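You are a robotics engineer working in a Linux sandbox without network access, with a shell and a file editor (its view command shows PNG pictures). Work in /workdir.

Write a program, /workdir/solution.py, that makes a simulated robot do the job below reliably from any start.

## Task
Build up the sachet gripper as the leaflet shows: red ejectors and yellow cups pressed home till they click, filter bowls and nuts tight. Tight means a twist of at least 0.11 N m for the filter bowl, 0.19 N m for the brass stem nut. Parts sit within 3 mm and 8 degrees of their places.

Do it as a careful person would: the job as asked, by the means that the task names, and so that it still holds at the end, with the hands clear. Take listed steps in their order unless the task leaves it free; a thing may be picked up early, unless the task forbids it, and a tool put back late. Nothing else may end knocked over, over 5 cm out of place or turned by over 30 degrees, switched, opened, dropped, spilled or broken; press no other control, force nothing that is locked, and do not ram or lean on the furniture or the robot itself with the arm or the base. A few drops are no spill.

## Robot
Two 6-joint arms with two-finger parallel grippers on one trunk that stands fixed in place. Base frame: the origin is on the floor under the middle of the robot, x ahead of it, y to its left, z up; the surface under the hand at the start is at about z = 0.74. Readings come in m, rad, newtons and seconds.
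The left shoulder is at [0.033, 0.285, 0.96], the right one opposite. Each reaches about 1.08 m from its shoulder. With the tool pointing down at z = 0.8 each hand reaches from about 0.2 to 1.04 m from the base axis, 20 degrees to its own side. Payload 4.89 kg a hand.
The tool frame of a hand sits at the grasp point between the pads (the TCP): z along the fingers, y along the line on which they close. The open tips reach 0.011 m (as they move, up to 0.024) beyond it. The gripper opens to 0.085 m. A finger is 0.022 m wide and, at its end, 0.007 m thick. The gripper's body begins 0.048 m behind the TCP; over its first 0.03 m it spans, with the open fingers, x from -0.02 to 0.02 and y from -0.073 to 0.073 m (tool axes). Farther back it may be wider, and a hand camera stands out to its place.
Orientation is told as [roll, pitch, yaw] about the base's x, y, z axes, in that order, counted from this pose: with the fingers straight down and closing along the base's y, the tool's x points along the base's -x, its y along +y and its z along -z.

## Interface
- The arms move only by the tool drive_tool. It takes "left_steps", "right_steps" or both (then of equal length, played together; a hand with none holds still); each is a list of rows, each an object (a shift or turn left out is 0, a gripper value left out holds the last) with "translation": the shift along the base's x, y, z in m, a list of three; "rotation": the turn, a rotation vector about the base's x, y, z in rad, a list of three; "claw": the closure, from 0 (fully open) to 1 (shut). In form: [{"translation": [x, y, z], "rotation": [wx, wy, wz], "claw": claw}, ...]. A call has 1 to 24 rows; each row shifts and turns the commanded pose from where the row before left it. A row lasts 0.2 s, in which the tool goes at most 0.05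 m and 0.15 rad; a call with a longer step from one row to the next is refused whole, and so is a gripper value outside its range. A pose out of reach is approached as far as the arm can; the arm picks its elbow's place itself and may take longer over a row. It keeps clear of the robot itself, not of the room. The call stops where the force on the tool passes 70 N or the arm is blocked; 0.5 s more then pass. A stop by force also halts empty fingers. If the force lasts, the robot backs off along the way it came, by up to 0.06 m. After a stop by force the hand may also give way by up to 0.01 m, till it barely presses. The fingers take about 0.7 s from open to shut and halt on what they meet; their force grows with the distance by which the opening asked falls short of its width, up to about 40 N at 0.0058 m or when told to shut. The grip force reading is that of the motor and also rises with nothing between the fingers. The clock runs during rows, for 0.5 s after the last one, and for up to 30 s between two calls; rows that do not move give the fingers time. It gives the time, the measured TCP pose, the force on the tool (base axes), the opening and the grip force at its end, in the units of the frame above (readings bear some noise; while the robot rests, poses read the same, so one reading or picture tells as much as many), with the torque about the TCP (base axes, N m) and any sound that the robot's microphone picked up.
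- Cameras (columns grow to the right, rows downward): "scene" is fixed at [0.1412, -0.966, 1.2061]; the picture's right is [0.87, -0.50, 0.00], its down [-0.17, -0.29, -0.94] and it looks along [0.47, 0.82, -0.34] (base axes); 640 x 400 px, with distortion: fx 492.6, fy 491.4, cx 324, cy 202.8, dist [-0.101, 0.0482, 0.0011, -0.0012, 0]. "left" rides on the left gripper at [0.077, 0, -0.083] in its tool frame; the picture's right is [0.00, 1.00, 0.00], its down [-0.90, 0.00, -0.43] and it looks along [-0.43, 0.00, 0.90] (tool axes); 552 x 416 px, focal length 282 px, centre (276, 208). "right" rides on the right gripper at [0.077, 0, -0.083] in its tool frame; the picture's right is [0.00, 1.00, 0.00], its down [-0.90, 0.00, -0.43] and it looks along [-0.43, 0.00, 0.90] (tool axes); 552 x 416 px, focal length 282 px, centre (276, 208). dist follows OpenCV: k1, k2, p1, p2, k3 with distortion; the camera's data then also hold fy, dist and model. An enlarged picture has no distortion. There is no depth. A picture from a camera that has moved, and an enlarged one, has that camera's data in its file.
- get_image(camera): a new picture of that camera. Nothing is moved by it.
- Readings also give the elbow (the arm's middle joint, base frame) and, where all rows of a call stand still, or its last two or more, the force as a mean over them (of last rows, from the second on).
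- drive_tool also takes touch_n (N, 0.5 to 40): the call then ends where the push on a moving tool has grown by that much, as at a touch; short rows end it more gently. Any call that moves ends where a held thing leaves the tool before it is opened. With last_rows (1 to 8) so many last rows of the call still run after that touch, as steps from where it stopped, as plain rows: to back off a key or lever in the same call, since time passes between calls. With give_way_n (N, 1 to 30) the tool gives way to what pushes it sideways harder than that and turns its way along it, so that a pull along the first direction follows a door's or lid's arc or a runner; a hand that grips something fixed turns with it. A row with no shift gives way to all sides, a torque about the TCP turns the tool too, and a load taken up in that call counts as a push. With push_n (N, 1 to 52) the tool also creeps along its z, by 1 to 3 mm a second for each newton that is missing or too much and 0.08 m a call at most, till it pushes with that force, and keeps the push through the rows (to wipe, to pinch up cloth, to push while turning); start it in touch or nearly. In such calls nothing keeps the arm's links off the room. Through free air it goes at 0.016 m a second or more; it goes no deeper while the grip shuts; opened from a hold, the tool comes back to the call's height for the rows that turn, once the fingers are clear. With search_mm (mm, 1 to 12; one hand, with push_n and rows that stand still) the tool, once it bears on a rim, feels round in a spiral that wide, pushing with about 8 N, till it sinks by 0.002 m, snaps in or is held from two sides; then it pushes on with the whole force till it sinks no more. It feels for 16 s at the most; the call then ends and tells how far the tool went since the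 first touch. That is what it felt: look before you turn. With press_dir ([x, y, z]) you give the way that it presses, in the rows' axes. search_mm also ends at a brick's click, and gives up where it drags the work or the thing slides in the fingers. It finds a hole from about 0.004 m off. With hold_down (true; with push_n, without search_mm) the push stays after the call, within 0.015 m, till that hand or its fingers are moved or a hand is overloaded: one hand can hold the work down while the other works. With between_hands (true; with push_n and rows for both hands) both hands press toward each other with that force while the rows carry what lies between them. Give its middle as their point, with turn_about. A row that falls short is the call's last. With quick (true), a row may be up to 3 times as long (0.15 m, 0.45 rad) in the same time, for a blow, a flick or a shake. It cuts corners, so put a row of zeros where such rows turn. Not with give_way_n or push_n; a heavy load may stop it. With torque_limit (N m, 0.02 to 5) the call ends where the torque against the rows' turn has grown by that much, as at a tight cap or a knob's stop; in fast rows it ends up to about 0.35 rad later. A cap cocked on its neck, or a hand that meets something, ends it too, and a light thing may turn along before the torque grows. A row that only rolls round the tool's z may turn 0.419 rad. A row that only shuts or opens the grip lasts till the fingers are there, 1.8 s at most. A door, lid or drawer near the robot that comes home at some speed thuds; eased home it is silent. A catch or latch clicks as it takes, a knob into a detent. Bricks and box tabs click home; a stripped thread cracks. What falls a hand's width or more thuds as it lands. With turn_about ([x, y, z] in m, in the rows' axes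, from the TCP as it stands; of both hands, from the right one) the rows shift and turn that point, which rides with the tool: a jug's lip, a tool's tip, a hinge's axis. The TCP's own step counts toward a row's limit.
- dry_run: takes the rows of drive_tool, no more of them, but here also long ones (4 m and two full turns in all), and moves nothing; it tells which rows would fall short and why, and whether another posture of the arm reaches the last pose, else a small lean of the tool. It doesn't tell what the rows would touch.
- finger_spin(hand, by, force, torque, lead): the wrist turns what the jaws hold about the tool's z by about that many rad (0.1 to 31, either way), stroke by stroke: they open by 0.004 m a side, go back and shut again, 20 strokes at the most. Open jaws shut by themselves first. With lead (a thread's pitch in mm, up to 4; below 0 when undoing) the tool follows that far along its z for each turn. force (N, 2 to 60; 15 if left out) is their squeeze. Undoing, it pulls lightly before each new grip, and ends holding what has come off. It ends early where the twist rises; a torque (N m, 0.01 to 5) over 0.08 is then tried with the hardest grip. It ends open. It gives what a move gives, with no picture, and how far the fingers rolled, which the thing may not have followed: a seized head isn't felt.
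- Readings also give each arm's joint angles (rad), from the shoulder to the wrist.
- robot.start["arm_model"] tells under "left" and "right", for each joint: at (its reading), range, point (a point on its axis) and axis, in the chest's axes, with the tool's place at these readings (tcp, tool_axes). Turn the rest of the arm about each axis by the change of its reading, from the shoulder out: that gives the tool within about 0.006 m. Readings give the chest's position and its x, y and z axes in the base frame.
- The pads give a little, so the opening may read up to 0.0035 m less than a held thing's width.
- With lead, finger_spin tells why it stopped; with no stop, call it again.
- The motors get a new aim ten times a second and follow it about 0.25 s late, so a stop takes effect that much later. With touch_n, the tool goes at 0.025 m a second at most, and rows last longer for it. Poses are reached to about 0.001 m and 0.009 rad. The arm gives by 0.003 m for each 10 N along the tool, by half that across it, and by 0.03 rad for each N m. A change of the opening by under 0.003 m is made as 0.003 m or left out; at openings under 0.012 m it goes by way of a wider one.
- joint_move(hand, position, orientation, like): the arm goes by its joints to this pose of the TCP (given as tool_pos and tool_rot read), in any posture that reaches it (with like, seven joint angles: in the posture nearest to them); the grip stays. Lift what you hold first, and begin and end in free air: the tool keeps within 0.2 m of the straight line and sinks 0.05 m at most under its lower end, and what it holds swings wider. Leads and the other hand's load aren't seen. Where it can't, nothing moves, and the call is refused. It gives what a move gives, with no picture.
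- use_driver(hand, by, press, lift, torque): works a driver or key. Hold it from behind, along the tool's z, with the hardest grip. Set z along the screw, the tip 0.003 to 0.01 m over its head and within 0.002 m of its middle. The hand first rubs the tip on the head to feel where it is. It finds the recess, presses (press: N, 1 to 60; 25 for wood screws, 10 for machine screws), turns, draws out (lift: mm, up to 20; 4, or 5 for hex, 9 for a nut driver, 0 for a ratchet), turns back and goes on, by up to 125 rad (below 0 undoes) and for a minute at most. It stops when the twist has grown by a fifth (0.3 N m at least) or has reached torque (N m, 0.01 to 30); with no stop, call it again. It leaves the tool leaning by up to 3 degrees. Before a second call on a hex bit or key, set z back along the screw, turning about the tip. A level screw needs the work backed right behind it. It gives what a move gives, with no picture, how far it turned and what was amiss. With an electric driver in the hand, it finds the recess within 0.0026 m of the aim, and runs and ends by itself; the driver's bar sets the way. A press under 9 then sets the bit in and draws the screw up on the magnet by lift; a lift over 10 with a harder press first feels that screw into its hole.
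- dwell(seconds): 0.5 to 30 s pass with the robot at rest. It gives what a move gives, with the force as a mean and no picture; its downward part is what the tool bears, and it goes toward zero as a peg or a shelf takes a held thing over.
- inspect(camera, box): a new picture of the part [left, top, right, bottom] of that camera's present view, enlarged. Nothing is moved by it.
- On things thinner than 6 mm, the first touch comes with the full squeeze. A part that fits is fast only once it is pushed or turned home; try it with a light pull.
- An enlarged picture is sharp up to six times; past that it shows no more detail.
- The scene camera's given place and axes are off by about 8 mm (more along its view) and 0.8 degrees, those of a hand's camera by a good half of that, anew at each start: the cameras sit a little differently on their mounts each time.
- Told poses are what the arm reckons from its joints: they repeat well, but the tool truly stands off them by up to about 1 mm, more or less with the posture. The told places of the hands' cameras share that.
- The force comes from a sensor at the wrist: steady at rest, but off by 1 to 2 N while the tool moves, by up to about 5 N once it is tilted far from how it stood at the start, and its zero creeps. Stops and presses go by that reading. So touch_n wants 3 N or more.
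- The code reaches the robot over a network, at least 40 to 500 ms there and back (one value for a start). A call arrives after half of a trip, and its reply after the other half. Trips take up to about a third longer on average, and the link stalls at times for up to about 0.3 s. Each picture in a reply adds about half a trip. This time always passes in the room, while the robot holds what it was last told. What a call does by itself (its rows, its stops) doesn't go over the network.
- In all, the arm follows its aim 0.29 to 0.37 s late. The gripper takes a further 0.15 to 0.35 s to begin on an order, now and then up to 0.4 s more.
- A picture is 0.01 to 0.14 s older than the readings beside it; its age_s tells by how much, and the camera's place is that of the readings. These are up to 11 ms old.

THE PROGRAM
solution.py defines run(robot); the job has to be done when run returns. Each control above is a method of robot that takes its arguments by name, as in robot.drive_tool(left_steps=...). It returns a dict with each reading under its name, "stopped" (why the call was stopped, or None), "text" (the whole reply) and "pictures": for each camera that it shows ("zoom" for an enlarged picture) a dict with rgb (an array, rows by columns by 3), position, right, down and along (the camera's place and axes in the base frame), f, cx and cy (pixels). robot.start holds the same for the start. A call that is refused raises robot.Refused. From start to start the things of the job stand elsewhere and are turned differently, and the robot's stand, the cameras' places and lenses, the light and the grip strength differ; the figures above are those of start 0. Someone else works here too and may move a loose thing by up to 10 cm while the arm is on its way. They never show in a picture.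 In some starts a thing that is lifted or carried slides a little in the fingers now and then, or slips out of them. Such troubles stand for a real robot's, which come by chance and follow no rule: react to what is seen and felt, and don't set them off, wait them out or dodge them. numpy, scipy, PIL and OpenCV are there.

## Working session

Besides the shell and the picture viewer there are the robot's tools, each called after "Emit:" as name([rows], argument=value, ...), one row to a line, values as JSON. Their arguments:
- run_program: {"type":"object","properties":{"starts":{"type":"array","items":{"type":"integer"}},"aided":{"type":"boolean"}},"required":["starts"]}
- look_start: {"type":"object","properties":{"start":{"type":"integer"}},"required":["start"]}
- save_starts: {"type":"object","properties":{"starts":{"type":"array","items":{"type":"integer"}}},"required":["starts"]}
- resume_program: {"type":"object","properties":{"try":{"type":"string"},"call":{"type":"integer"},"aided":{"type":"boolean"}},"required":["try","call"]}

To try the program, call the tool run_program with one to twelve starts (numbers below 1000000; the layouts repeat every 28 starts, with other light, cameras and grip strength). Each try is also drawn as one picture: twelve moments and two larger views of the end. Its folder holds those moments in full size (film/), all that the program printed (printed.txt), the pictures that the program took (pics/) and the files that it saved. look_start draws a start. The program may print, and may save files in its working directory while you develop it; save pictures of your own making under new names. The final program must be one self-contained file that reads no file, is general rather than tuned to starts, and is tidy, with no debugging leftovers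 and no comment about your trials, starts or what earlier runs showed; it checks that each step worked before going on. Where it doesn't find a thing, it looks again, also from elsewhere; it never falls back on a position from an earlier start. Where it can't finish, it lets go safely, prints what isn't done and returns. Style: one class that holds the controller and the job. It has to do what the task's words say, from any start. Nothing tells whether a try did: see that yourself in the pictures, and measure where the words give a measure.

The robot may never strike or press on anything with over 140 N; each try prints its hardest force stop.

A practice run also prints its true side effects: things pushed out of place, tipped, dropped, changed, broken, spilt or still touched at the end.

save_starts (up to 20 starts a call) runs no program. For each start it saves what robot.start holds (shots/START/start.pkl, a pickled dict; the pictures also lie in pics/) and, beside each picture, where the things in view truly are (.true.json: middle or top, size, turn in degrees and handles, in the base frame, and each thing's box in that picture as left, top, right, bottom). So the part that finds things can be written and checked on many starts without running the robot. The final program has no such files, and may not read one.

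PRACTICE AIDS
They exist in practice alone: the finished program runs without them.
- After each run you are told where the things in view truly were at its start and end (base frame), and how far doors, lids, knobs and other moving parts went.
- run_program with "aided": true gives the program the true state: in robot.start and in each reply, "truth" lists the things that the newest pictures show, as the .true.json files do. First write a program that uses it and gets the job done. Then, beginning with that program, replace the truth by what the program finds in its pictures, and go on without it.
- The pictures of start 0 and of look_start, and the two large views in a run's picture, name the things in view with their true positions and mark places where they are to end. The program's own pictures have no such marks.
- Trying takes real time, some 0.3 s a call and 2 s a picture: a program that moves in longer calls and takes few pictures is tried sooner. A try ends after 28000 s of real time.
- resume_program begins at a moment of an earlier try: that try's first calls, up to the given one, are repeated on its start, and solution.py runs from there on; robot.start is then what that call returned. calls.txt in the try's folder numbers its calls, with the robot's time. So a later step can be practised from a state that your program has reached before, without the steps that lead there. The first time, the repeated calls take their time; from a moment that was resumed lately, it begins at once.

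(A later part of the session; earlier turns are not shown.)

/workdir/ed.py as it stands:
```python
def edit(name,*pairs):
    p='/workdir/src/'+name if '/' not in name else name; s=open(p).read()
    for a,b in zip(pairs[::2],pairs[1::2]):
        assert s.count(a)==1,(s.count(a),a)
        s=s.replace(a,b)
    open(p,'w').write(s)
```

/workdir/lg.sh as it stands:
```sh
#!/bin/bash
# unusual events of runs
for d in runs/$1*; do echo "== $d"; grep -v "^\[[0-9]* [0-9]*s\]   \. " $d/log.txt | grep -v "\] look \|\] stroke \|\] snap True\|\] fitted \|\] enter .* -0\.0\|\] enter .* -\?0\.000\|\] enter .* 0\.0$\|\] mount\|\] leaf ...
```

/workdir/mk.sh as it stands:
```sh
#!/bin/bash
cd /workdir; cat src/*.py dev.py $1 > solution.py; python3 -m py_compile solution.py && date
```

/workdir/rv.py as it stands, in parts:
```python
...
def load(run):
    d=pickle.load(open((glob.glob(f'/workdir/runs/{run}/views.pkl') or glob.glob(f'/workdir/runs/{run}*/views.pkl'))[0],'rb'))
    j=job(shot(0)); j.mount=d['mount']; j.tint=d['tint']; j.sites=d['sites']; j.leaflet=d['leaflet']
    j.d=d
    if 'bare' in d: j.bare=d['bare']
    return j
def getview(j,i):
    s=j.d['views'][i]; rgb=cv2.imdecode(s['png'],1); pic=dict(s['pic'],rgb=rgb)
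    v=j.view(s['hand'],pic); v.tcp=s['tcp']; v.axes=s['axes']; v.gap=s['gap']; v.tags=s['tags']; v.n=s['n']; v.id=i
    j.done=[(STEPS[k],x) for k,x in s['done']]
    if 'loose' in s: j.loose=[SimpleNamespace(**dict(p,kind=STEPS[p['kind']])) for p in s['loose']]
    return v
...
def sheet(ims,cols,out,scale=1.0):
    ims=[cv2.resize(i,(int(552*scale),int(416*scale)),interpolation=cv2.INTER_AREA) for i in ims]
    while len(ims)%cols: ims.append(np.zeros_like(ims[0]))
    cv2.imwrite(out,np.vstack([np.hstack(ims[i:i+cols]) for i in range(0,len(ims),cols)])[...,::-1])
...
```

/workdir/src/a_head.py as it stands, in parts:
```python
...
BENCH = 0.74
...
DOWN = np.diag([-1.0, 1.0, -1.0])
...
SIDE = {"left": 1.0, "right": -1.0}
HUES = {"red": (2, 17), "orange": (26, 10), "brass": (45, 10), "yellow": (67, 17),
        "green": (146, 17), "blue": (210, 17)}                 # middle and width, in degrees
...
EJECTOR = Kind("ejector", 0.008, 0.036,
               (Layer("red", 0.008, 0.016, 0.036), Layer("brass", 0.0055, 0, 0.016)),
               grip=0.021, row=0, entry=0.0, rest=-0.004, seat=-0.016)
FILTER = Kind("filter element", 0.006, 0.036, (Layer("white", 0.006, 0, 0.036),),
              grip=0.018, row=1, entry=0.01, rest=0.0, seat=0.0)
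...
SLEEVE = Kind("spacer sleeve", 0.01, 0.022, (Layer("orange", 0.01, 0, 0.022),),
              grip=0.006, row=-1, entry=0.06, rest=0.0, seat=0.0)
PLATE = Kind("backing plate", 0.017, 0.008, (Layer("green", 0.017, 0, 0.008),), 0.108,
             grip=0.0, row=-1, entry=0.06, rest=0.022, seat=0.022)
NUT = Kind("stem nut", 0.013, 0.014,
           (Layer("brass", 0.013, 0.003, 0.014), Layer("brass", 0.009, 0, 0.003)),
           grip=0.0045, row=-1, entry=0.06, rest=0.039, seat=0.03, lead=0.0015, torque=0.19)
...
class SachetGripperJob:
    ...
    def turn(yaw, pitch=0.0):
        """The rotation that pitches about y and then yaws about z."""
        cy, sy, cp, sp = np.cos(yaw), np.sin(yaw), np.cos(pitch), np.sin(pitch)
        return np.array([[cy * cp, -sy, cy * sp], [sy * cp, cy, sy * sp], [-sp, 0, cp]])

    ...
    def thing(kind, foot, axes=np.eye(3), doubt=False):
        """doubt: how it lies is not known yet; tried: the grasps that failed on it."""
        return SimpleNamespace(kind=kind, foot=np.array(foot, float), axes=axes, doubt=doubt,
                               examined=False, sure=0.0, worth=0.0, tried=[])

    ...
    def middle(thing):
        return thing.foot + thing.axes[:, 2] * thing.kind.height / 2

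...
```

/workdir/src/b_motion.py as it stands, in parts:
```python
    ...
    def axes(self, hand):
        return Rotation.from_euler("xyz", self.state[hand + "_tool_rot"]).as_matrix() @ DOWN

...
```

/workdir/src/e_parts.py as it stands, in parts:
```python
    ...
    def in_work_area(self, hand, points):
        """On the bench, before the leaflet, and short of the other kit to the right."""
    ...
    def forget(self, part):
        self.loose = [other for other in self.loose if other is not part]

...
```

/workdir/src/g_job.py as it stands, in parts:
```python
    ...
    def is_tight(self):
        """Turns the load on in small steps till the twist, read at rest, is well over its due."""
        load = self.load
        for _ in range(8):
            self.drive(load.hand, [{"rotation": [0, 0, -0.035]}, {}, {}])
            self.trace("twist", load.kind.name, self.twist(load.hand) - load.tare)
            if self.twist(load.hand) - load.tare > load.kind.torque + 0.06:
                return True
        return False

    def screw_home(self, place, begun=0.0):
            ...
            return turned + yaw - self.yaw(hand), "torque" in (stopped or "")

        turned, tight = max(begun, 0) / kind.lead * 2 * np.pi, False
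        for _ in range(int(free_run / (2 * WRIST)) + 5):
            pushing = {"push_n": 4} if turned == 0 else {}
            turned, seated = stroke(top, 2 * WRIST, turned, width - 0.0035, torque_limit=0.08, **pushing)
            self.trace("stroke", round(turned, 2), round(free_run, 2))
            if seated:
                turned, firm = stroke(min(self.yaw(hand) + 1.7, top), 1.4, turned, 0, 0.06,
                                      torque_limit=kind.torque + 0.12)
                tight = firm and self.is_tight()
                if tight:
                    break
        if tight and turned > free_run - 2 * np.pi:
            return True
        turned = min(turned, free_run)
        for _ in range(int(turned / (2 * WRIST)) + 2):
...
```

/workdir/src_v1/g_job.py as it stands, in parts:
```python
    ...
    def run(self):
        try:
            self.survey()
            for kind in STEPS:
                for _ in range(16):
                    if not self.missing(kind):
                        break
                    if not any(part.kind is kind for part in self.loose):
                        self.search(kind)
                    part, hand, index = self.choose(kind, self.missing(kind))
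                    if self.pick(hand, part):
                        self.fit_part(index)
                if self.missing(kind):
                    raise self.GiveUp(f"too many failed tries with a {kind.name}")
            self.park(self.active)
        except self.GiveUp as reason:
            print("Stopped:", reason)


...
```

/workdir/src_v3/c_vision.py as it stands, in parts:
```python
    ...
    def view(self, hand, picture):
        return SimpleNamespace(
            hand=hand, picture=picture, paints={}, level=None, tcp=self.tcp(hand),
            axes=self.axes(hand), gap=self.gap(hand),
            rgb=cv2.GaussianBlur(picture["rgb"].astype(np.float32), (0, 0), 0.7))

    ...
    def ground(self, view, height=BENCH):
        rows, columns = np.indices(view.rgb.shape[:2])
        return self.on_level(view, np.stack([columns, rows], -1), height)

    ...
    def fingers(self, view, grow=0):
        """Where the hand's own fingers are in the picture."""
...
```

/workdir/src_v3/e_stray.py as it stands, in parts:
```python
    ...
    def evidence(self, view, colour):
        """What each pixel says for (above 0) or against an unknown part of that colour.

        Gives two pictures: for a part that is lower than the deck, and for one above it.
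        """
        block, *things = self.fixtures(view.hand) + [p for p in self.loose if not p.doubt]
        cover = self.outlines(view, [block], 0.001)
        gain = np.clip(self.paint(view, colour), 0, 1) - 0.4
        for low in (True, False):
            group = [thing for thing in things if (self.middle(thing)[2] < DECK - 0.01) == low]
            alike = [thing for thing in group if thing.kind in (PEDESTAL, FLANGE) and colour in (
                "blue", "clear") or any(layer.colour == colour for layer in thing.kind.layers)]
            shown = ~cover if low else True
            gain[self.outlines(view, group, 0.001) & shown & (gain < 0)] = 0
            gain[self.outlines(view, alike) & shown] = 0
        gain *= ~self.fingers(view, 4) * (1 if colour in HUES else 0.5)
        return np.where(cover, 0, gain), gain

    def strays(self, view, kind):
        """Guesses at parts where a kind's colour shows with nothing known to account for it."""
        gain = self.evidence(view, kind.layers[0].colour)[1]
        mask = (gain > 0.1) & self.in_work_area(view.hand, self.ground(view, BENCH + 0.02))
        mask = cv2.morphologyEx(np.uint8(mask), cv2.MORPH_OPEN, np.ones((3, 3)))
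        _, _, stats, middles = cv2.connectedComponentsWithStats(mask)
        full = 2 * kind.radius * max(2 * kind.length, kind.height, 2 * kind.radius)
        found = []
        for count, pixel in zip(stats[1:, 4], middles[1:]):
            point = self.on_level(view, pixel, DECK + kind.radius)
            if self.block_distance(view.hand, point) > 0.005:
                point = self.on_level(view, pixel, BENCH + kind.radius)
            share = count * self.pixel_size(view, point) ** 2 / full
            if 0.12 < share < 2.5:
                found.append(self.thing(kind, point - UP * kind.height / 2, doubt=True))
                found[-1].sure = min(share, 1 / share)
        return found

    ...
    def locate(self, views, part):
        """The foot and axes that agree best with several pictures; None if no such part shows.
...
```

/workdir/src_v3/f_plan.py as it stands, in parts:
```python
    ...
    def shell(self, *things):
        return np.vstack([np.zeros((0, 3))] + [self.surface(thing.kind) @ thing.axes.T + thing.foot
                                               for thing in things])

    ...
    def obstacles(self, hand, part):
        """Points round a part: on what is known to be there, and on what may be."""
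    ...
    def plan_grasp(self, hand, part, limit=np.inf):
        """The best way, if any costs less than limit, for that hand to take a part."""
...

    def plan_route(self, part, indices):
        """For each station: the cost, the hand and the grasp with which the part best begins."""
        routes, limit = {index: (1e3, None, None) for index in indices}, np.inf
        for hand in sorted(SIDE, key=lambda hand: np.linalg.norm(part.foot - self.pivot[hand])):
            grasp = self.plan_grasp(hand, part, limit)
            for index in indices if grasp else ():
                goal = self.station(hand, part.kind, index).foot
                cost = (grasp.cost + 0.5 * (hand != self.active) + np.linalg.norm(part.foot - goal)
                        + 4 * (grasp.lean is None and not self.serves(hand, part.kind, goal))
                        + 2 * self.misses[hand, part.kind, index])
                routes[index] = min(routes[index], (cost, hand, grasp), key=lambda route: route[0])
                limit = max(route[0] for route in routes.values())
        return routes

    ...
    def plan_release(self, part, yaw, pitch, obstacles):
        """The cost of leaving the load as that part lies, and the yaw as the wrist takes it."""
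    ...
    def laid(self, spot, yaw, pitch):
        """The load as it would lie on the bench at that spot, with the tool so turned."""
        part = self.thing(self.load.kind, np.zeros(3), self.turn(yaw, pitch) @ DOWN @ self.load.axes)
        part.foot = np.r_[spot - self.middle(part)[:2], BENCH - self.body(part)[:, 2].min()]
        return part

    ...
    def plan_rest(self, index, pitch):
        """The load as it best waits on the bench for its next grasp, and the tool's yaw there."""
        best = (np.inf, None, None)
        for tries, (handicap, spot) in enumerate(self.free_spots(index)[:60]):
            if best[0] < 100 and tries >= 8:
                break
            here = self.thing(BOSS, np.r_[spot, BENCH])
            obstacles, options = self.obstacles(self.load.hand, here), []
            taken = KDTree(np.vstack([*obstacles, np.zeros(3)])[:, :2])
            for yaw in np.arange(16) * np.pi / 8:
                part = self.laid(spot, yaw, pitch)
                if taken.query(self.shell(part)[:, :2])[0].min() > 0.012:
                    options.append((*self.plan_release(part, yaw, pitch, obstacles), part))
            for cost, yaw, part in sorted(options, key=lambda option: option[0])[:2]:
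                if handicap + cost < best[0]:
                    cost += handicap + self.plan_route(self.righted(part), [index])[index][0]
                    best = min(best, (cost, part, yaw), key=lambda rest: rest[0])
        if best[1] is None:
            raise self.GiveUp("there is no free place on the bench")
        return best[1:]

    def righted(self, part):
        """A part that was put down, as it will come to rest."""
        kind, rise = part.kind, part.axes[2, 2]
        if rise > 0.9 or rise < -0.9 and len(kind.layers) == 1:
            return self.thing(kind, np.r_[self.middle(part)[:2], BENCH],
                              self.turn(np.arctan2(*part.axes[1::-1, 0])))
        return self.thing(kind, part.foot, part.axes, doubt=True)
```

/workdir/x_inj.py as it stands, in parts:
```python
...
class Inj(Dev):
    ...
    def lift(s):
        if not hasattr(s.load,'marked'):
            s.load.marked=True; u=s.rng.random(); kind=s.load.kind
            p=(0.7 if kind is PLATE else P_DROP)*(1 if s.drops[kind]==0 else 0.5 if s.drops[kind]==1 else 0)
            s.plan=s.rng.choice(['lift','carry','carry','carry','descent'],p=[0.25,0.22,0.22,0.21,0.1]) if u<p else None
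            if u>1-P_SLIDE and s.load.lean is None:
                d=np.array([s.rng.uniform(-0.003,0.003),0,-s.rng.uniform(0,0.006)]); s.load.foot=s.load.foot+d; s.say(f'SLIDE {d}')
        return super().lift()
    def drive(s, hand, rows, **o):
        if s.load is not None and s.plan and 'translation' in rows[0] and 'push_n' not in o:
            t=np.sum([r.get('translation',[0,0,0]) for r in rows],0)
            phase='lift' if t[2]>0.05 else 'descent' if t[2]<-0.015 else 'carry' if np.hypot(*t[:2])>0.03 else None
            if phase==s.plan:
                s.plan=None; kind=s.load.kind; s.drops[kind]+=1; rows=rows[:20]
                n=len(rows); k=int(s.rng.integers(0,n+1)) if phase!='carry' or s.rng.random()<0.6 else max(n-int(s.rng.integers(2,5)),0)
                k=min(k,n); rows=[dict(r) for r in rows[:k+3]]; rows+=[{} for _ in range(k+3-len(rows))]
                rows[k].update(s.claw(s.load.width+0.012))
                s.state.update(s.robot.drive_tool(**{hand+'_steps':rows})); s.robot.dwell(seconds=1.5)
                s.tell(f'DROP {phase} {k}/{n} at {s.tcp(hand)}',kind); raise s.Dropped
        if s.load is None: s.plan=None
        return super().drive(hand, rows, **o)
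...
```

```bash
cd /workdir; ./lg.sh 018_start170 190 | awk -F'[][ ]' '$2<=672' | tail -24;  ./lg.sh 018_start168 190 | awk -F'[][ ]' '$2<=731' | tail -22
```

```text
[562 1274s] guesses 119
[565 1284s] guesses 120
[567 1287s] guesses 121
[569 1291s] guesses 122
[572 1298s] guesses 123
[574 1302s] guesses 124 {kind=stem nut foot=[ 0.6797 -0.1506  0.746 ] doubt=True sure=0.4648}
[581 1320s] locate stem nut 0.675 0.9047 -0.9553
[581 1320s] examined {kind=stem nut foot=[ 0.6753 -0.1527  0.753 ] doubt=False sure=1.0} [0.2745 0.9616 0.    ]
[618 1434s] twist stem nut 0.3
[629 1455s] locate stem nut 0.6408 0.8776 -0.9534
[629 1455s] examined {kind=stem nut foot=[ 0.6751 -0.1528  0.753 ] doubt=False sure=1.0} [0.3236 0.9462 0.    ]
[636 1471s] locate stem nut 0.6535 0.8952 -0.9497
[636 1471s] examined {kind=stem nut foot=[ 0.6755 -0.1523  0.753 ] doubt=False sure=1.0} [0.289  0.9573 0.    ]
[643 1487s] locate stem nut 0.6624 0.896 -0.9627
[643 1487s] examined {kind=stem nut foot=[ 0.6753 -0.1528  0.753 ] doubt=False sure=1.0} [0.3131 0.9497 0.    ]
[650 1504s] locate stem nut 0.6592 0.8799 -0.9587
[650 1504s] examined {kind=stem nut foot=[ 0.6754 -0.1529  0.753 ] doubt=False sure=1.0} [0.3005 0.9538 0.    ]
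[657 1520s] locate stem nut 0.634 0.8723 -0.977
[657 1520s] examined {kind=stem nut foot=[ 0.675  -0.1526  0.753 ] doubt=False sure=1.0} [0.3231 0.9464 0.    ]
[664 1536s] locate stem nut 0.6556 0.8808 -0.9456
[664 1536s] examined {kind=stem nut foot=[ 0.6754 -0.153   0.753 ] doubt=False sure=1.0} [0.308  0.9514 0.    ]
[671 1553s] locate stem nut 0.6736 0.8973 -0.9658
[671 1553s] examined {kind=stem nut foot=[ 0.6758 -0.1528  0.753 ] doubt=False sure=1.0} [0.2903 0.9569 0.    ]
[671 1553s] FAIL rounds stem nut: [0.586 0.035 0.832]/0 [ 0.678 -0.146  0.752]/90
[624 1366s] examined {kind=spacer sleeve foot=[ 0.5727 -0.0966  0.795 ] doubt=False sure=1.0} [0. 0. 1.]
[638 1392s] locate spacer sleeve 2.6692 0.962 -0.9965
[638 1392s] examined {kind=spacer sleeve foot=[ 0.5956 -0.1129  0.795 ] doubt=False sure=1.0} [0. 0. 1.]
[648 1413s] DROP carry 6/10 at [ 0.5866 -0.1466  0.9155] spacer sleeve: [ 0.609 -0.142  0.805]/90 [ 0.586 -0.065  0.806]/0 [ 0.586 -0.235  0.806]/0
[648 1413s] dropped 
[652 1419s] guesses 145 {kind=spacer sleeve foot=[ 0.6098 -0.1403  0.794 ] doubt=True sure=0.9451}
[658 1432s] locate spacer sleeve 2.1993 0.9915 -0.9136
[658 1432s] examined {kind=spacer sleeve foot=[ 0.5998 -0.1475  0.805 ] doubt=False sure=1.0} [0.8399 0.5428 0.    ]
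[660 1438s] grasp right {kind=spacer sleeve foot=[ 0.5998 -0.1475  0.805 ] doubt=False sure=1.0} {cost=34.3002 yaw=0.5738 pitch=0.2 lean=0.2 gap=0.038}
[672 1461s] locate spacer sleeve 2.2144 0.9928 -0.9164
[672 1461s] examined {kind=spacer sleeve foot=[ 0.5995 -0.1477  0.805 ] doubt=False sure=1.0} [0.8394 0.5436 0.    ]
[676 1473s] grasp left {kind=spacer sleeve foot=[ 0.5995 -0.1477  0.805 ] doubt=False sure=1.0} {cost=35.9988 yaw=-2.5669 pitch=-0.2 lean=-0.2 gap=0.038}
[690 1503s] locate spacer sleeve 2.1981 0.9914 -0.9099
[690 1503s] examined {kind=spacer sleeve foot=[ 0.5995 -0.1478  0.805 ] doubt=False sure=1.0} [0.8374 0.5466 0.    ]
[692 1509s] grasp right {kind=spacer sleeve foot=[ 0.5995 -0.1478  0.805 ] doubt=False sure=1.0} {cost=39.3476 yaw=0.5783 pitch=0.2 lean=0.2 gap=0.038}
[704 1531s] locate spacer sleeve 2.2041 0.9918 -0.8951
[704 1531s] examined {kind=spacer sleeve foot=[ 0.5997 -0.1476  0.805 ] doubt=False sure=1.0} [0.8393 0.5437 0.    ]
[708 1544s] grasp left {kind=spacer sleeve foot=[ 0.5997 -0.1476  0.805 ] doubt=False sure=1.0} {cost=40.7301 yaw=-2.5668 pitch=-0.2 lean=-0.2 gap=0.038}
[722 1574s] locate spacer sleeve 2.2044 0.9888 -0.8992
[722 1574s] examined {kind=spacer sleeve foot=[ 0.5995 -0.1472  0.805 ] doubt=False sure=1.0} [0.8384 0.545  0.    ]
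[724 1580s] grasp right {kind=spacer sleeve foot=[ 0.5995 -0.1472  0.805 ] doubt=False sure=1.0} {cost=42.7939 yaw=0.5764 pitch=0.7 lean=0.7 gap=0.025}
[730 1592s] FAIL rounds spacer sleeve: [ 0.609 -0.142  0.805]/90 [ 0.586 -0.065  0.806]/0 [ 0.586 -0.235  0.806]/0
```

```bash
cd /workdir; ./lg.sh 018_start172 190 | awk -F'[][ ]' '$2<=1014' | tail -20;  grep "DROP" runs/018_start172/log.txt | tail -2 | cut -c1-200; awk -F'[][ ]' '$2>=401 && $2<=408' runs/018_start174/log.txt | cut -c1-140
```

```text
[925 2029s] examined {kind=stem nut foot=[ 0.6028 -0.1611  0.808 ] doubt=False sure=1.0} [ 0.9084 -0.4181  0.    ]
[927 2034s] grasp right {kind=stem nut foot=[ 0.6028 -0.1611  0.808 ] doubt=False sure=1.0} {cost=54.3903 yaw=2.7103 pitch=-0.2 lean=-0.2 gap=0.035}
[939 2055s] locate stem nut 0.7651 0.7785 -0.9856
[939 2055s] examined {kind=stem nut foot=[ 0.6031 -0.161   0.808 ] doubt=False sure=1.0} [ 0.8893 -0.4573  0.    ]
[942 2066s] grasp left {kind=stem nut foot=[ 0.6031 -0.161   0.808 ] doubt=False sure=1.0} {cost=61.2683 yaw=-0.4749 pitch=0.0 lean=0.0 gap=0.031}
[955 2092s] locate stem nut 0.7753 0.7924 -0.9743
[955 2092s] examined {kind=stem nut foot=[ 0.6026 -0.1616  0.808 ] doubt=False sure=1.0} [ 0.8947 -0.4467  0.    ]
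[957 2097s] grasp right {kind=stem nut foot=[ 0.6026 -0.1616  0.808 ] doubt=False sure=1.0} {cost=62.5944 yaw=2.6785 pitch=-0.2 lean=-0.2 gap=0.031}
[969 2117s] locate stem nut 0.7794 0.7949 -0.9821
[969 2117s] examined {kind=stem nut foot=[ 0.6032 -0.1613  0.808 ] doubt=False sure=1.0} [ 0.8929 -0.4503  0.    ]
[971 2123s] grasp right {kind=stem nut foot=[ 0.6032 -0.1613  0.808 ] doubt=False sure=1.0} {cost=64.4931 yaw=-0.4671 pitch=0.2 lean=0.2 gap=0.035}
[983 2144s] locate stem nut 0.7719 0.7906 -0.9793
[983 2144s] examined {kind=stem nut foot=[ 0.6031 -0.1611  0.808 ] doubt=False sure=1.0} [ 0.9017 -0.4323  0.    ]
[985 2150s] grasp right {kind=stem nut foot=[ 0.6031 -0.1611  0.808 ] doubt=False sure=1.0} {cost=64.5587 yaw=2.6946 pitch=-0.2 lean=-0.2 gap=0.035}
[997 2169s] locate stem nut 0.7649 0.7923 -0.9754
[997 2169s] examined {kind=stem nut foot=[ 0.6029 -0.161   0.808 ] doubt=False sure=1.0} [ 0.8962 -0.4437  0.    ]
[1000 2181s] grasp left {kind=stem nut foot=[ 0.6029 -0.161   0.808 ] doubt=False sure=1.0} {cost=69.026 yaw=-0.4597 pitch=0.0 lean=0.0 gap=0.035}
[1013 2208s] locate stem nut 0.7673 0.7835 -0.9823
[1013 2208s] examined {kind=stem nut foot=[ 0.6032 -0.161   0.808 ] doubt=False sure=1.0} [ 0.8931 -0.4499  0.    ]
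[1013 2208s] FAIL rounds stem nut: [ 0.586 -0.185  0.832]/0 [ 0.609 -0.164  0.807]/90
[695 1502s] DROP carry 3/5 at [ 0.5865 -0.1006  0.9129] stem nut: [ 0.492 -0.354  0.747]/0 [ 0.609 -0.164  0.807]/90
[843 1838s] DROP carry 2/4 at [ 0.5868 -0.0155  0.9139] stem nut: [ 0.586 -0.185  0.832]/0 [ 0.609 -0.164  0.807]/90
[401 778s] guesses 120 {kind=filter element foot=[ 0.7818 -0.259   0.728 ] doubt=True sure=0.9903} {kind=filter element foot=[ 0.6327 -0.258
[402 778s]   . r n=1  p=[0.738, -0.3407, 0.9441] r=[0.0, 0.005, 2.725] F=[-0.4, 0.5, 0.3] Mz=0.0 g=0.0849/0.1 
[403 780s]   . r n=6  p=[0.7812, -0.3124, 0.9461] r=[-0.002, 0.002, 2.037] F=[-0.6, 0.3, 0.4] Mz=0.02 g=0.0853/0.1 
[405 782s]   . r n=15  p=[0.7217, -0.2617, 0.9448] r=[-0.002, -0.007, 0.038] F=[-0.1, 0.1, 0.5] Mz=0.0 g=0.0853/0.0 
[407 785s]   . r n=15  p=[0.7857, -0.2032, 0.9446] r=[0.0, 0.0, -1.963] F=[0.0, -0.1, 0.4] Mz=0.02 g=0.0853/0.1 
[408 789s] locate filter element 4.0863 0.9997 0.8943
```

```bash
cd /workdir; grep "plate" runs/018_start174/log.txt | cut -c1-220 | sed 's/.*\(backing p \[[^]]*\]\).*/loose \1/' | head; cat > t25.py <<'E'
from rv import *
j=load('018_start174'); j.trace=lambda *a: print(a[0],[np.round(x,3) if isinstance(x,float) else x for x in a[1:]]) if a[0]=='locate' else None
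V=[getview(j,i) for i in (121,122,123)]
p=j.thing(FILTER,[0.7818,-0.259,0.728],doubt=True)
r=j.locate(V,p); print(r)
sheet([v.picture['rgb'] for v in V],3,'pics/m.png',0.7)
if r:
    p.foot,p.axes=r; p.doubt=False
    for h in SIDE: print(h,j.plan_grasp(h,p))
E
python3 t25.py; cat off.py | head -30
```

```text
[1465 3038s] grasp right {kind=backing plate foot=[ 0.4845 -0.4198  0.752 ] doubt=False sure=0.8906} {cost=0.001 yaw=-1.8307 pitch=0.0 lean=None gap=0.052}
[1468 3046s] look v524 {kind=backing plate foot=[ 0.485  -0.4199  0.752 ] quality=0.8 shown=0.9387 cover=0.9697 spill=0.0} [ 0.0005 -0.0002  0.    ]
[1472 3051s] DROP lift 1/5 at [ 0.4847 -0.42    0.8824] backing plate: [ 0.483 -0.418  0.756]/0
[1477 3059s] guesses 525 {kind=backing plate foot=[ 0.4838 -0.4191  0.752 ] doubt=True sure=0.869} {kind=backing plate foot=[ 0.4823 -0.4232  0.753 ] doubt=True sure=0.9215}
[1483 3071s] locate backing plate 13.1056 0.981 -0.9178
[1483 3071s] examined {kind=backing plate foot=[ 0.4831 -0.4187  0.752 ] doubt=False sure=1.0} [0. 0. 1.]
[1485 3074s] grasp right {kind=backing plate foot=[ 0.4831 -0.4187  0.752 ] doubt=False sure=1.0} {cost=0.0005 yaw=-1.833 pitch=0.0 lean=None gap=0.052}
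[1488 3081s] look v530 {kind=backing plate foot=[ 0.4831 -0.4185  0.752 ] quality=0.75 shown=0.9372 cover=0.9736 spill=0.0} [0.0001 0.0002 0.    ]
[1493 3088s] DROP carry 2/5 at [ 0.5357 -0.2011  0.9081] backing plate: [ 0.46  -0.341  0.744]/180
[1498 3096s] guesses 531 {kind=backing plate foot=[ 0.4625 -0.3341  0.752 ] doubt=True sure=0.7056} {kind=backing plate foot=[ 0.4561 -0.3448  0.753 ] doubt=True sure=0.9139}
locate ['filter element', np.float64(4.065), np.float64(0.999), np.float64(0.923)]
None
"""offline helpers"""
import pickle,numpy as np,cv2,glob,json,types,time
np.set_printoptions(precision=4,suppress=True,linewidth=170)
src=''.join(open(f).read() for f in sorted(glob.glob('/workdir/src/*.py')))
exec(compile(src,'sol','exec'))
class Job(SachetGripperJob):
    def trace(s,*a):
        s.log.append(a)
def job(start):
    j=Job(types.SimpleNamespace(start=start)); j.log=[]; return j
def shot(s): return pickle.load(open(f'/workdir/shots/{s}/start.pkl','rb'))
NAMES={'ejector cartridge':EJECTOR,'filter element':FILTER,'filter bowl':BOWL,'spacer sleeve':SLEEVE,'backing plate':PLATE,'brass stem nut':NUT,'bellows cup':CUP}
```

```bash
cd /workdir; python3 - <<'E'
from ed import edit
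edit('e_stray.py',
'''        return np.where(cover, 0, gain), gain
''','''        return gain * (~cover & self.in_work_area(view.hand, self.ground(view))), gain
''')
edit('g_job.py',
"        for _ in range(8):\n            self.drive(load.hand, [{\"rotation\"","        for _ in range(16):\n            self.drive(load.hand, [{\"rotation\"",
"self.yaw(hand) + 1.7, top)","self.yaw(hand) + 2, top)")
edit('f_plan.py',
'''    def plan_route(self, part, indices):
        """For each station: the cost, the hand and the grasp with which the part best begins."""
        routes, limit = {index: (1e3, None, None) for index in indices}, np.inf
''','''    def plan_route(self, part, indices, limit=np.inf):
        """For each station: the cost, the hand and the grasp with which the part best begins."""
        routes = {index: (1e3, None, None) for index in indices}
''',
"limit = max(route[0] for route in routes.values())","limit = min(limit, max(route[0] for route in routes.values()))",
'''            obstacles, options = self.obstacles(self.load.hand, here), []
            taken = KDTree(np.vstack([*obstacles, np.zeros(3)])[:, :2])
            for yaw in np.arange(16) * np.pi / 8:
                part = self.laid(spot, yaw, pitch)
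                if taken.query(self.shell(part)[:, :2])[0].min() > 0.012:
                    options.append((*self.plan_release(part, yaw, pitch, obstacles), part))
            for cost, yaw, part in sorted(options, key=lambda option: option[0])[:2]:
                if handicap + cost < best[0]:
                    cost += handicap + self.plan_route(self.righted(part), [index])[index][0]
                    best = min(best, (cost, part, yaw), key=lambda rest: rest[0])
''','''            obstacles = self.obstacles(self.load.hand, here)
            taken = KDTree(np.vstack([*obstacles, np.zeros(3)])[:, :2])
            for quarter in np.arange(16).reshape(4, 4) * np.pi / 8:
                parts = {yaw: self.laid(spot, yaw, pitch) for yaw in quarter}
                cost, yaw, part = min((
                    (*self.plan_release(part, yaw, pitch, obstacles), part)
                    for yaw, part in parts.items()
                    if taken.query(self.shell(part)[:, :2])[0].min() > 0.012),
                    key=lambda option: option[0], default=(np.inf, None, None))
                cost += handicap
                if cost < best[0]:
                    cost += self.plan_route(self.righted(part), [index], best[0] - cost)[index][0]
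                    best = min(best, (cost, part, yaw), key=lambda rest: rest[0])
''')
E
python3 t25.py; cat t21.py | head -40
```

```text
locate ['filter element', np.float64(4.082), np.float64(1.0), np.float64(0.905)]
None
import re,glob,sys,collections,numpy as np
S=collections.defaultdict(list)
for d in sorted(glob.glob(f'runs/{sys.argv[1]}*')):
    out=[]; last=None; prev=''
    for l in open(d+'/log.txt'):
        m=re.search(r'\] enter (.*) (\S+)$',l)
        if m: out.append(f"{m[1].split()[-1][:2]}{float(m[2])*1e3:.1f}")
        m=re.search(r'\] stroke (\S+) (\S+)$',l)
        if m and 'torque grew' in prev: S[m[2]].append(float(m[1]))
        m=re.search(r'\] snap (?:True )?(\S+)$',l)
        if m: out[-1]+=f"/{float(m[1])*1e3:.1f}"
        prev=l
    print(d[-2:],' '.join(out))
for k,v in S.items(): print(k,np.sort(v))
```

View /workdir/pics/m.png

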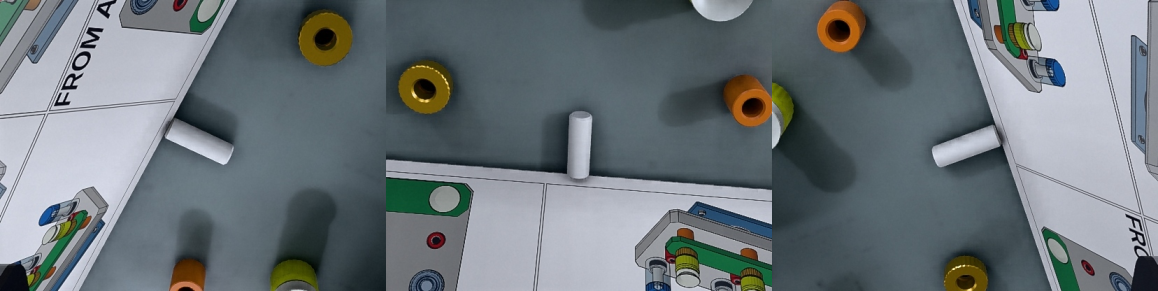

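```bash
cd /workdir; python3 - <<'E'
from ed import edit
edit('e_stray.py',
'''        gain *= ~self.fingers(view, 4) * (1 if colour in HUES else 0.5)
        return gain * (~cover & self.in_work_area(view.hand, self.ground(view))), gain
''','''        plain = ~self.fingers(view, 4) & self.in_work_area(view.hand, self.ground(view))
        gain *= plain * (1 if colour in HUES else 0.5)
        return np.where(cover, 0, gain), gain
''',
'''        mask = (gain > 0.1) & self.in_work_area(view.hand, self.ground(view, BENCH + 0.02))
        mask = cv2.morphologyEx(np.uint8(mask), cv2.MORPH_OPEN, np.ones((3, 3)))
''','''        mask = cv2.morphologyEx(np.uint8(gain > 0.1), cv2.MORPH_OPEN, np.ones((3, 3)))
''')
E
python3 t25.py; cat t16.py | head -30; cat t19.py | head -30
```

```text
locate ['filter element', np.float64(3.294), np.float64(0.966), np.float64(-0.691)]
(array([ 0.7649, -0.2602,  0.7468]), array([[ 0.    ,  0.0058,  1.    ],
       [-0.    ,  1.    , -0.0058],
       [-1.    ,  0.    ,  0.    ]]))
left namespace(cost=np.float64(32.75172344841445), yaw=np.float64(-0.005833870588051737), pitch=-0.58, lean=np.float64(0.99), width=0.012, gap=0.03, offset=array([ 0.0119, -0.0001,  0.0236]), ready=array([ 0.74  , -0.2601,  0.8265]))
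right namespace(cost=np.float64(8.166913021296386), yaw=np.float64(-0.00583387058805146), pitch=0.0, lean=np.float64(0.0), width=0.012, gap=0.03, offset=array([ 0.0137, -0.0001,  0.02  ]), ready=array([ 0.7786, -0.2603,  0.7893]))
from rv import *
import sys
from multiprocessing import Pool
S=list(drops(sys.argv[1] if len(sys.argv)>1 else '013'))
def one(n):
    j,s,r=S[n]; kind=STEPS[r['kind']]; t=r['truth']; c=np.array(t['centre'])
    views=[getview(j,r['first']+k) for k in (2,3,4)]
    j.loose=[j.thing(STEPS[k],f,a) for k,f,a in r['loose']]
    rng=np.random.default_rng(n); g=j.thing(kind,c+rng.normal(0,0.012,3)-UP*kind.height/2,doubt=True)
    t0=time.time(); res=j.locate(views,g); foot,axes=res or (c,np.eye(3)); q=np.round(j.log[-1][2:],2); j.bare[:]=True; j.dbg='REJECTED' if res is None else ''
    for k in (0,1):
        v=getview(j,r['first']+k); st=j.strays(v,kind); j.dbg+=' | '+' '.join(f'{np.linalg.norm((j.middle(x)-c)[:2])*1e3:.0f}({x.sure:.2f})' for x in st[:6])
    p=j.thing(kind,foot,axes)
    tilt=np.degrees(np.arccos(np.clip(axes[2,2],-1,1))); 
    ims=[crop(j,v,c,0.13 if kind is PLATE else 0.036,140,draw(j,v,[j.prism(*l[1:],kind.length)@axes.T+foot for l in kind.layers])) for v in views]
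    cv2.putText(ims[0],str(n),(2,14),0,0.5,(255,255,0))
    return f"{n:2d} {kind.name[-7:]:8s} err {((j.middle(p)-c)*1e3).round(1)} tilt {tilt:.0f}/{t['tilt']} q {q} {time.time()-t0:.1f}s {j.dbg}",ims,r['kind']
with Pool(2) as P: R=P.map(one,range(len(S)))
R.sort(key=lambda r:r[2])
for l,_,_ in R: print(l)
tiles([i for _,ims,_ in R for i in ims],12)
# survey replay + plans, on old runs
from rv import *
import sys
from truth import truth
from multiprocessing import Pool
def one(run):
    j=load(run); st=int(run.split('start')[1]); out=[]
    views=[getview(j,i) for i in range(7)]; j.done=[]; j.loose=[]; j.bare[:]=False
    t0=time.time()
    j.find_leaflet(views); j.bare|=j.block_distance('right',CELLS)<0.008
    for v in views: j.map_bench(v)
    for v in views: j.note(v,first=True)
    for k in STEPS:
        for p in j.parts(k)[len(j.missing(k)):]: p.doubt=True
    T=[t for t in truth(st) if t['name'] in NAMES]
    err=[]
    for t in T:
        k=NAMES[t['name']]; d=[np.linalg.norm(p.foot[:2]-t['centre'][:2]) for p in j.parts(k)[:1 if k is PLATE else 3]]
        err.append(min(d,default=9))
        if err[-1]>0.004: out.append(f'MISS {k.name} {t["centre"]} {err[-1]:.3f}')
    out.insert(0,f'{run} {time.time()-t0:.1f}s n={[len(j.parts(k)) for k in STEPS]} maxerr {max(err)*1e3:.1f} minsure {[round(float(j.parts(k)[:3][-1].sure),2) if j.parts(k) else 0 for k in STEPS]} extra {[(k.name,p.foot[:2].round(3),round(p.sure,2)) for k in STEPS for p in j.parts(k)[1 if k is PLATE else 3:]]}')
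    if len(sys.argv)>2:
      for k in STEPS:
        while j.missing(k) and j.parts(k):
            t0=time.time(); parts=j.parts(k)[:len(j.missing(k))]
            part,index,hand,g=j.choose(parts,j.missing(k)); j.active=hand or j.active
            if g is None or g.lean is not None or g.cost>2.5 or time.time()-t0>3: out.append(f'   {k.name} {part.foot[:2].round(3)} {index} {hand} {g and (round(g.cost,1),round(g.yaw,2),g.pitch,g.lean,round(g.gap,3))} {time.time()-t0:.1f}s')
            j.forget(part); j.done.append((k,index))
    return '\n'.join(out)
runs=[d.split('/')[-1] for d in sorted(glob.glob('runs/'+sys.argv[1]+'*'))]
```

```bash
cd /workdir; sed -i 's/^    t0=time.time(); res=j.locate/    j.bare[:]=True; t0=time.time(); res=j.locate/' t16.py; timeout 550 python3 t16.py 2>&1 | cut -c1-130 | awk '{print}' | tail -60
```

```text
 0 ejector  err [0.1 0.4 0. ] tilt 90/90 q [ 3.97  0.95 -1.02] 3.1s  | 8(0.69) | 10(0.72)
 7 ejector  err [ 0.3 -1.3  2.3] tilt 110/102 q [ 1.93  0.99 -0.95] 3.0s  | 10(0.70) | 
13 ejector  err [0.6 0.4 0. ] tilt 90/90 q [ 3.99  0.95 -1.01] 2.9s  | 6(0.69) | 8(0.76)
20 ejector  err [ 0.3 -0.4  0. ] tilt 90/90 q [ 3.58  0.97 -1.02] 2.9s  |  | 
26 ejector  err [-0.1 -0.2  0. ] tilt 0/0 q [ 1.74  0.8  -1.  ] 2.9s  | 8(0.65) | 
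33 ejector  err [-0.   0.3  0. ] tilt 0/0 q [ 1.84  0.79 -1.02] 2.9s  | 16(0.78) | 279(0.13) 8(0.63)
38 ejector  err [-0.2  0.7  0. ] tilt 90/90 q [ 4.51  0.97 -0.97] 3.0s  | 9(0.66) | 10(0.66)
45 ejector  err [-0.6 -0.9  0. ] tilt 90/90 q [ 4.18  0.96 -1.04] 3.0s  |  | 8(0.59)
 1 element  err [ 0.2 -0.6  0. ] tilt 90/90 q [ 3.42  0.97 -0.97] 2.1s  | 1(0.86) 554(0.59) 622(0.48) 640(0.18) | 152(0.23) 2(1.00
 8 element  err [0.7 1.  0. ] tilt 0/0 q [ 1.2   0.98 -0.81] 1.9s  | 536(0.13) 17(0.97) 26(0.14) 82(0.75) 627(0.49) 484(0.41) | 6(
14 element  err [0.  0.5 0. ] tilt 90/90 q [ 3.43  0.98 -0.98] 1.8s  | 0(0.83) 531(0.33) 454(0.46) 450(0.82) | 301(0.20) 268(0.23)
21 element  err [0.2 0.6 0. ] tilt 90/90 q [ 3.22  0.95 -0.98] 1.9s  | 6(0.53) 520(0.12) | 168(0.42) 273(0.41) 520(0.19) 25(0.29) 
27 element  err [0.2 0.2 0. ] tilt 0/0 q [ 1.34  0.79 -0.99] 2.0s  | 136(0.78) 124(0.54) 5(0.50) 508(0.71) 506(0.15) 597(0.81) | 3
34 element  err [-0.4  0.9  0. ] tilt 90/90 q [ 2.69  0.85 -1.  ] 1.8s  | 175(0.29) 188(0.12) 3(0.72) 460(0.32) | 1(0.88) 34(0.14)
39 element  err [-0.2 -0.4  0. ] tilt 90/90 q [ 1.86  0.94 -0.99] 1.8s  | 369(0.57) 186(0.80) 372(0.15) 7(0.50) 160(0.22) 429(0.55
46 element  err [-0.  -0.3  0. ] tilt 90/90 q [ 2.04  0.67 -1.  ] 1.8s  | 712(0.37) | 0(0.91)
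 2 er bowl  err [-0.6 -0.6 -0.5] tilt 90/90 q [ 1.92  0.94 -1.05] 3.6s  | 18(0.40) | 
 9 er bowl  err [ 0.9  0.5 -2.9] tilt 180/180 q [ 0.96  0.78 -1.2 ] 3.6s  |  | 
15 er bowl  err [-0.4  0.5  0.5] tilt 90/89 q [ 1.73  0.9  -0.9 ] 3.5s  |  | 18(0.29)
22 er bowl  err [-0.3  0.3 -0.5] tilt 90/90 q [ 1.89  0.92 -1.06] 3.5s  |  | 23(0.23)
28 er bowl  err [ 0.8 -0.6 -0.5] tilt 90/90 q [ 2.15  0.86 -1.1 ] 3.5s  | 22(0.50) | 20(0.39)
40 er bowl  err [-0.7 -0.   0.5] tilt 90/90 q [ 1.93  0.95 -1.04] 3.4s  |  | 
47 er bowl  err [-0.3 -0.5  0.5] tilt 90/90 q [ 1.66  0.9  -1.05] 3.7s  |  | 
 3  sleeve  err [-1.2 -0.9  0. ] tilt 0/0 q [ 2.14  0.93 -0.92] 2.0s  | 1(0.84) | 1(0.72)
10  sleeve  err [0.5 0.5 0. ] tilt 90/90 q [ 2.58  0.99 -0.95] 2.0s  | 2(0.80) | 2(0.78)
16  sleeve  err [-0.3 -0.2  0. ] tilt 0/0 q [ 1.31  0.87 -0.94] 1.9s  | 3(0.81) | 158(0.33) 5(0.53)
29  sleeve  err [-0.3  0.4  0. ] tilt 0/0 q [ 1.98  0.9  -0.97] 2.0s  |  | 1(0.99)
35  sleeve  err [-0.3 -0.1  0. ] tilt 0/0 q [ 1.98  0.91 -0.95] 2.1s  | 2(0.78) | 2(0.95)
41  sleeve  err [0.7 0.1 0. ] tilt 90/90 q [ 2.74  0.99 -0.9 ] 2.0s  | 1(0.70) | 1(0.68) 620(0.91)
48  sleeve  err [-0.2 -0.1  0. ] tilt 90/90 q [ 2.76  0.99 -0.92] 2.0s  | 1(0.65) | 
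 6 g plate  err [-0.5 -0.3  0.7] tilt 0/0 q [10.92  0.96 -0.98] 2.0s  | 10(0.47) | 19(0.74)
12 g plate  err [-0.3 -1.6  0. ] tilt 0/0 q [12.44  0.97 -0.83] 1.9s  | 22(0.92) | 66(0.27)
19 g plate  err [0.1 0.5 1.7] tilt 12/14 q [11.87  0.98 -0.53] 1.8s  | 21(0.97) | 
25 g plate  err [ 0.4 -0.6  0. ] tilt 0/0 q [12.78  0.98 -0.87] 1.9s  | 68(0.38) | 22(0.97)
32 g plate  err [ 0.5 -0.9 -2.2] tilt 0/20 q [ 9.26  0.91 -0.97] 1.5s  | 67(0.35) | 26(0.90)
37 g plate  err [0.8 0.  0.8] tilt 5/176 q [12.56  0.98 -0.91] 1.7s  | 22(0.96) | 79(0.30)
44 g plate  err [ 0.2 -0.1  0. ] tilt 0/0 q [13.15  0.97 -0.92] 2.0s  | 22(0.82) | 14(0.76)
51 g plate  err [ 0.1 -0.6  0. ] tilt 0/0 q [13.03  0.98 -0.72] 1.9s  | 18(0.91) | 70(0.37)
 4 tem nut  err [-0.6 -0.3 -0. ] tilt 180/180 q [ 1.38  0.77 -1.  ] 3.0s  | 2(0.73) | 2(0.79) 197(0.17)
11 tem nut  err [ 0.1 -1.   0. ] tilt 0/0 q [ 1.49  0.82 -1.  ] 3.1s  | 2(0.82) | 2(0.95)
17 tem nut  err [-0.8  0.4  0. ] tilt 0/0 q [ 1.58  0.91 -0.99] 2.8s  | 0(0.92) | 182(0.20) 1(0.78)
23 tem nut  err [ 0.2 -0.3  0. ] tilt 0/0 q [ 1.47  0.84 -1.  ] 3.0s  | 144(0.19) 11(0.31) | 144(0.22) 1(0.75)
30 tem nut  err [ 0.7 -0.3  0. ] tilt 0/0 q [ 1.42  0.8  -1.  ] 3.0s  | 10(0.48) | 1(0.94)
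36 tem nut  err [ 0.9 -0.1 -0. ] tilt 180/180 q [ 0.68  0.79 -0.98] 2.8s  |  | 16(0.18)
42 tem nut  err [0.6 0.8 0. ] tilt 0/0 q [ 1.51  0.82 -0.96] 2.8s  | 173(0.31) 2(1.00) | 215(0.23)
49 tem nut  err [ 0.  -0.1  0. ] tilt 0/0 q [ 1.4  0.8 -1. ] 2.8s  | 1(0.84) 49(0.32) | 50(0.26) 1(0.74)
 5 cup      err [-0.2 -0.3  0. ] tilt 0/0 q [ 0.79  0.72 -1.71] 2.9s  | 14(0.57) | 
18 cup      err [0.6 0.7 0. ] tilt 90/92 q [ 1.75  0.88 -0.8 ] 3.3s  | 6(0.89) | 8(0.78)
24 cup      err [-0.1  0.3  0. ] tilt 180/180 q [ 2.09  0.98 -0.8 ] 3.1s  | 28(0.51) | 3(0.87)
31 cup      err [-0.4 -0.7  0. ] tilt 90/90 q [ 2.02  0.95 -0.64] 3.1s  | 6(0.89) | 5(0.90)
43 cup      err [-0.5 -0.1  0. ] tilt 0/0 q [ 1.29  0.94 -1.15] 3.3s  | 13(0.48) | 
50 cup      err [-1.   0.2  0. ] tilt 90/90 q [ 2.05  0.95 -0.72] 3.5s  | 4(0.95) | 
```

```bash
cd /workdir; cat > t26.py <<'E'
from rv import *
j=load('018_start169')
i=[k for k,s in enumerate(j.d['views']) if s['n']==154][0]
v=getview(j,i); j.active='left'
p=[q for q in j.parts(EJECTOR)][0]; print(p.foot,p.axes[:,2])
j.forget(p)
yaw=0.394; axes=j.turn(yaw)@DOWN; at=j.middle(p)+[0,0,0.02]
j.state['left_tool_pos']=list(at+[0,0,0.15]); j.state['left_tool_rot']=[0,0,yaw]
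j.load=SimpleNamespace(hand='left',kind=EJECTOR,foot=(p.foot-at)@axes,axes=axes.T@p.axes,width=0.016,lean=0.0,level=0.93)
t0=time.time(); part,yaw=j.plan_rest(0,0.0); print(time.time()-t0,part.foot,part.axes[:,2],yaw)
print(j.plan_route(part,[0]))
for kind,ax in ((NUT,j.turn(0,np.pi)),(NUT,j.turn(0,np.pi/2)),(SLEEVE,np.eye(3)),(PLATE,np.eye(3))):
    j.load=SimpleNamespace(hand='left',kind=kind,foot=np.array([0,0,0.025]),axes=DOWN.T@ax,width=2*kind.radius,lean=0.0,level=0.93)
    t0=time.time(); part,yaw=j.plan_rest(0,0.0); print(kind.name,time.time()-t0,part.foot,part.axes[:,2],yaw,j.plan_route(part,[0])[0][0])
E
python3 t26.py
```

```text
Traceback (most recent call last):
  File "/workdir/t26.py", line 3, in <module>
    i=[k for k,s in enumerate(j.d['views']) if s['n']==154][0]
      ~~~~~~~~~~~~~~~~~~~~~~~~~~~~~~~~~~~~~~~~~~~~~~~~~~~~~^^^
IndexError: list index out of range
```

```bash
cd /workdir; sed -i "s/if s\['n'\]==154\]/if s['n']>=154]/" t26.py; python3 t26.py
```

```text
[0.3795 0.1187 0.748 ] [-0.9233 -0.384   0.    ]
1.2623164653778076 [0.34  0.174 0.748] [ 0.0001 -1.      0.    ] 1.5707963267948966
{0: (np.float64(4.900017148903599), 'left', namespace(cost=np.float64(4.606533802694115), yaw=np.float64(1.5708920179607626), pitch=-0.58, lean=np.float64(0.99), width=0.016, gap=0.034, offset=array([ 0.    , -0.0341,  0.02  ]), ready=array([0.34  , 0.1016, 0.8264])))}
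stem nut 1.7303826808929443 [0.388 0.156 0.754] [ 0.  0. -1.] 0.3926990816987242 11.377635265851753
stem nut 1.1966502666473389 [0.364 0.101 0.753] [0. 1. 0.] 1.570796326794897 5.606200167719742
spacer sleeve 1.2921042442321777 [0.364 0.108 0.74 ] [0. 0. 1.] 0.39269908169872403 0.21319939632063017
backing plate 2.22978138923645 [0.34 0.18 0.74] [0. 0. 1.] 0.39269908169872436 0.2826370126150797
```

```bash
cd /workdir; python3 - <<'E'
from ed import edit
edit('./x_inj.py',"p=[0.25,0.22,0.22,0.21,0.1]","p=[0.85,0.04,0.04,0.04,0.03]",
"k=min(k,n); rows","k=min(k,n) if phase!='lift' else n-int(s.rng.integers(0,3)); rows","SEED=6","SEED=7")
E
./mk.sh x_inj.py
```

```text
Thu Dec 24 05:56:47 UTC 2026
```

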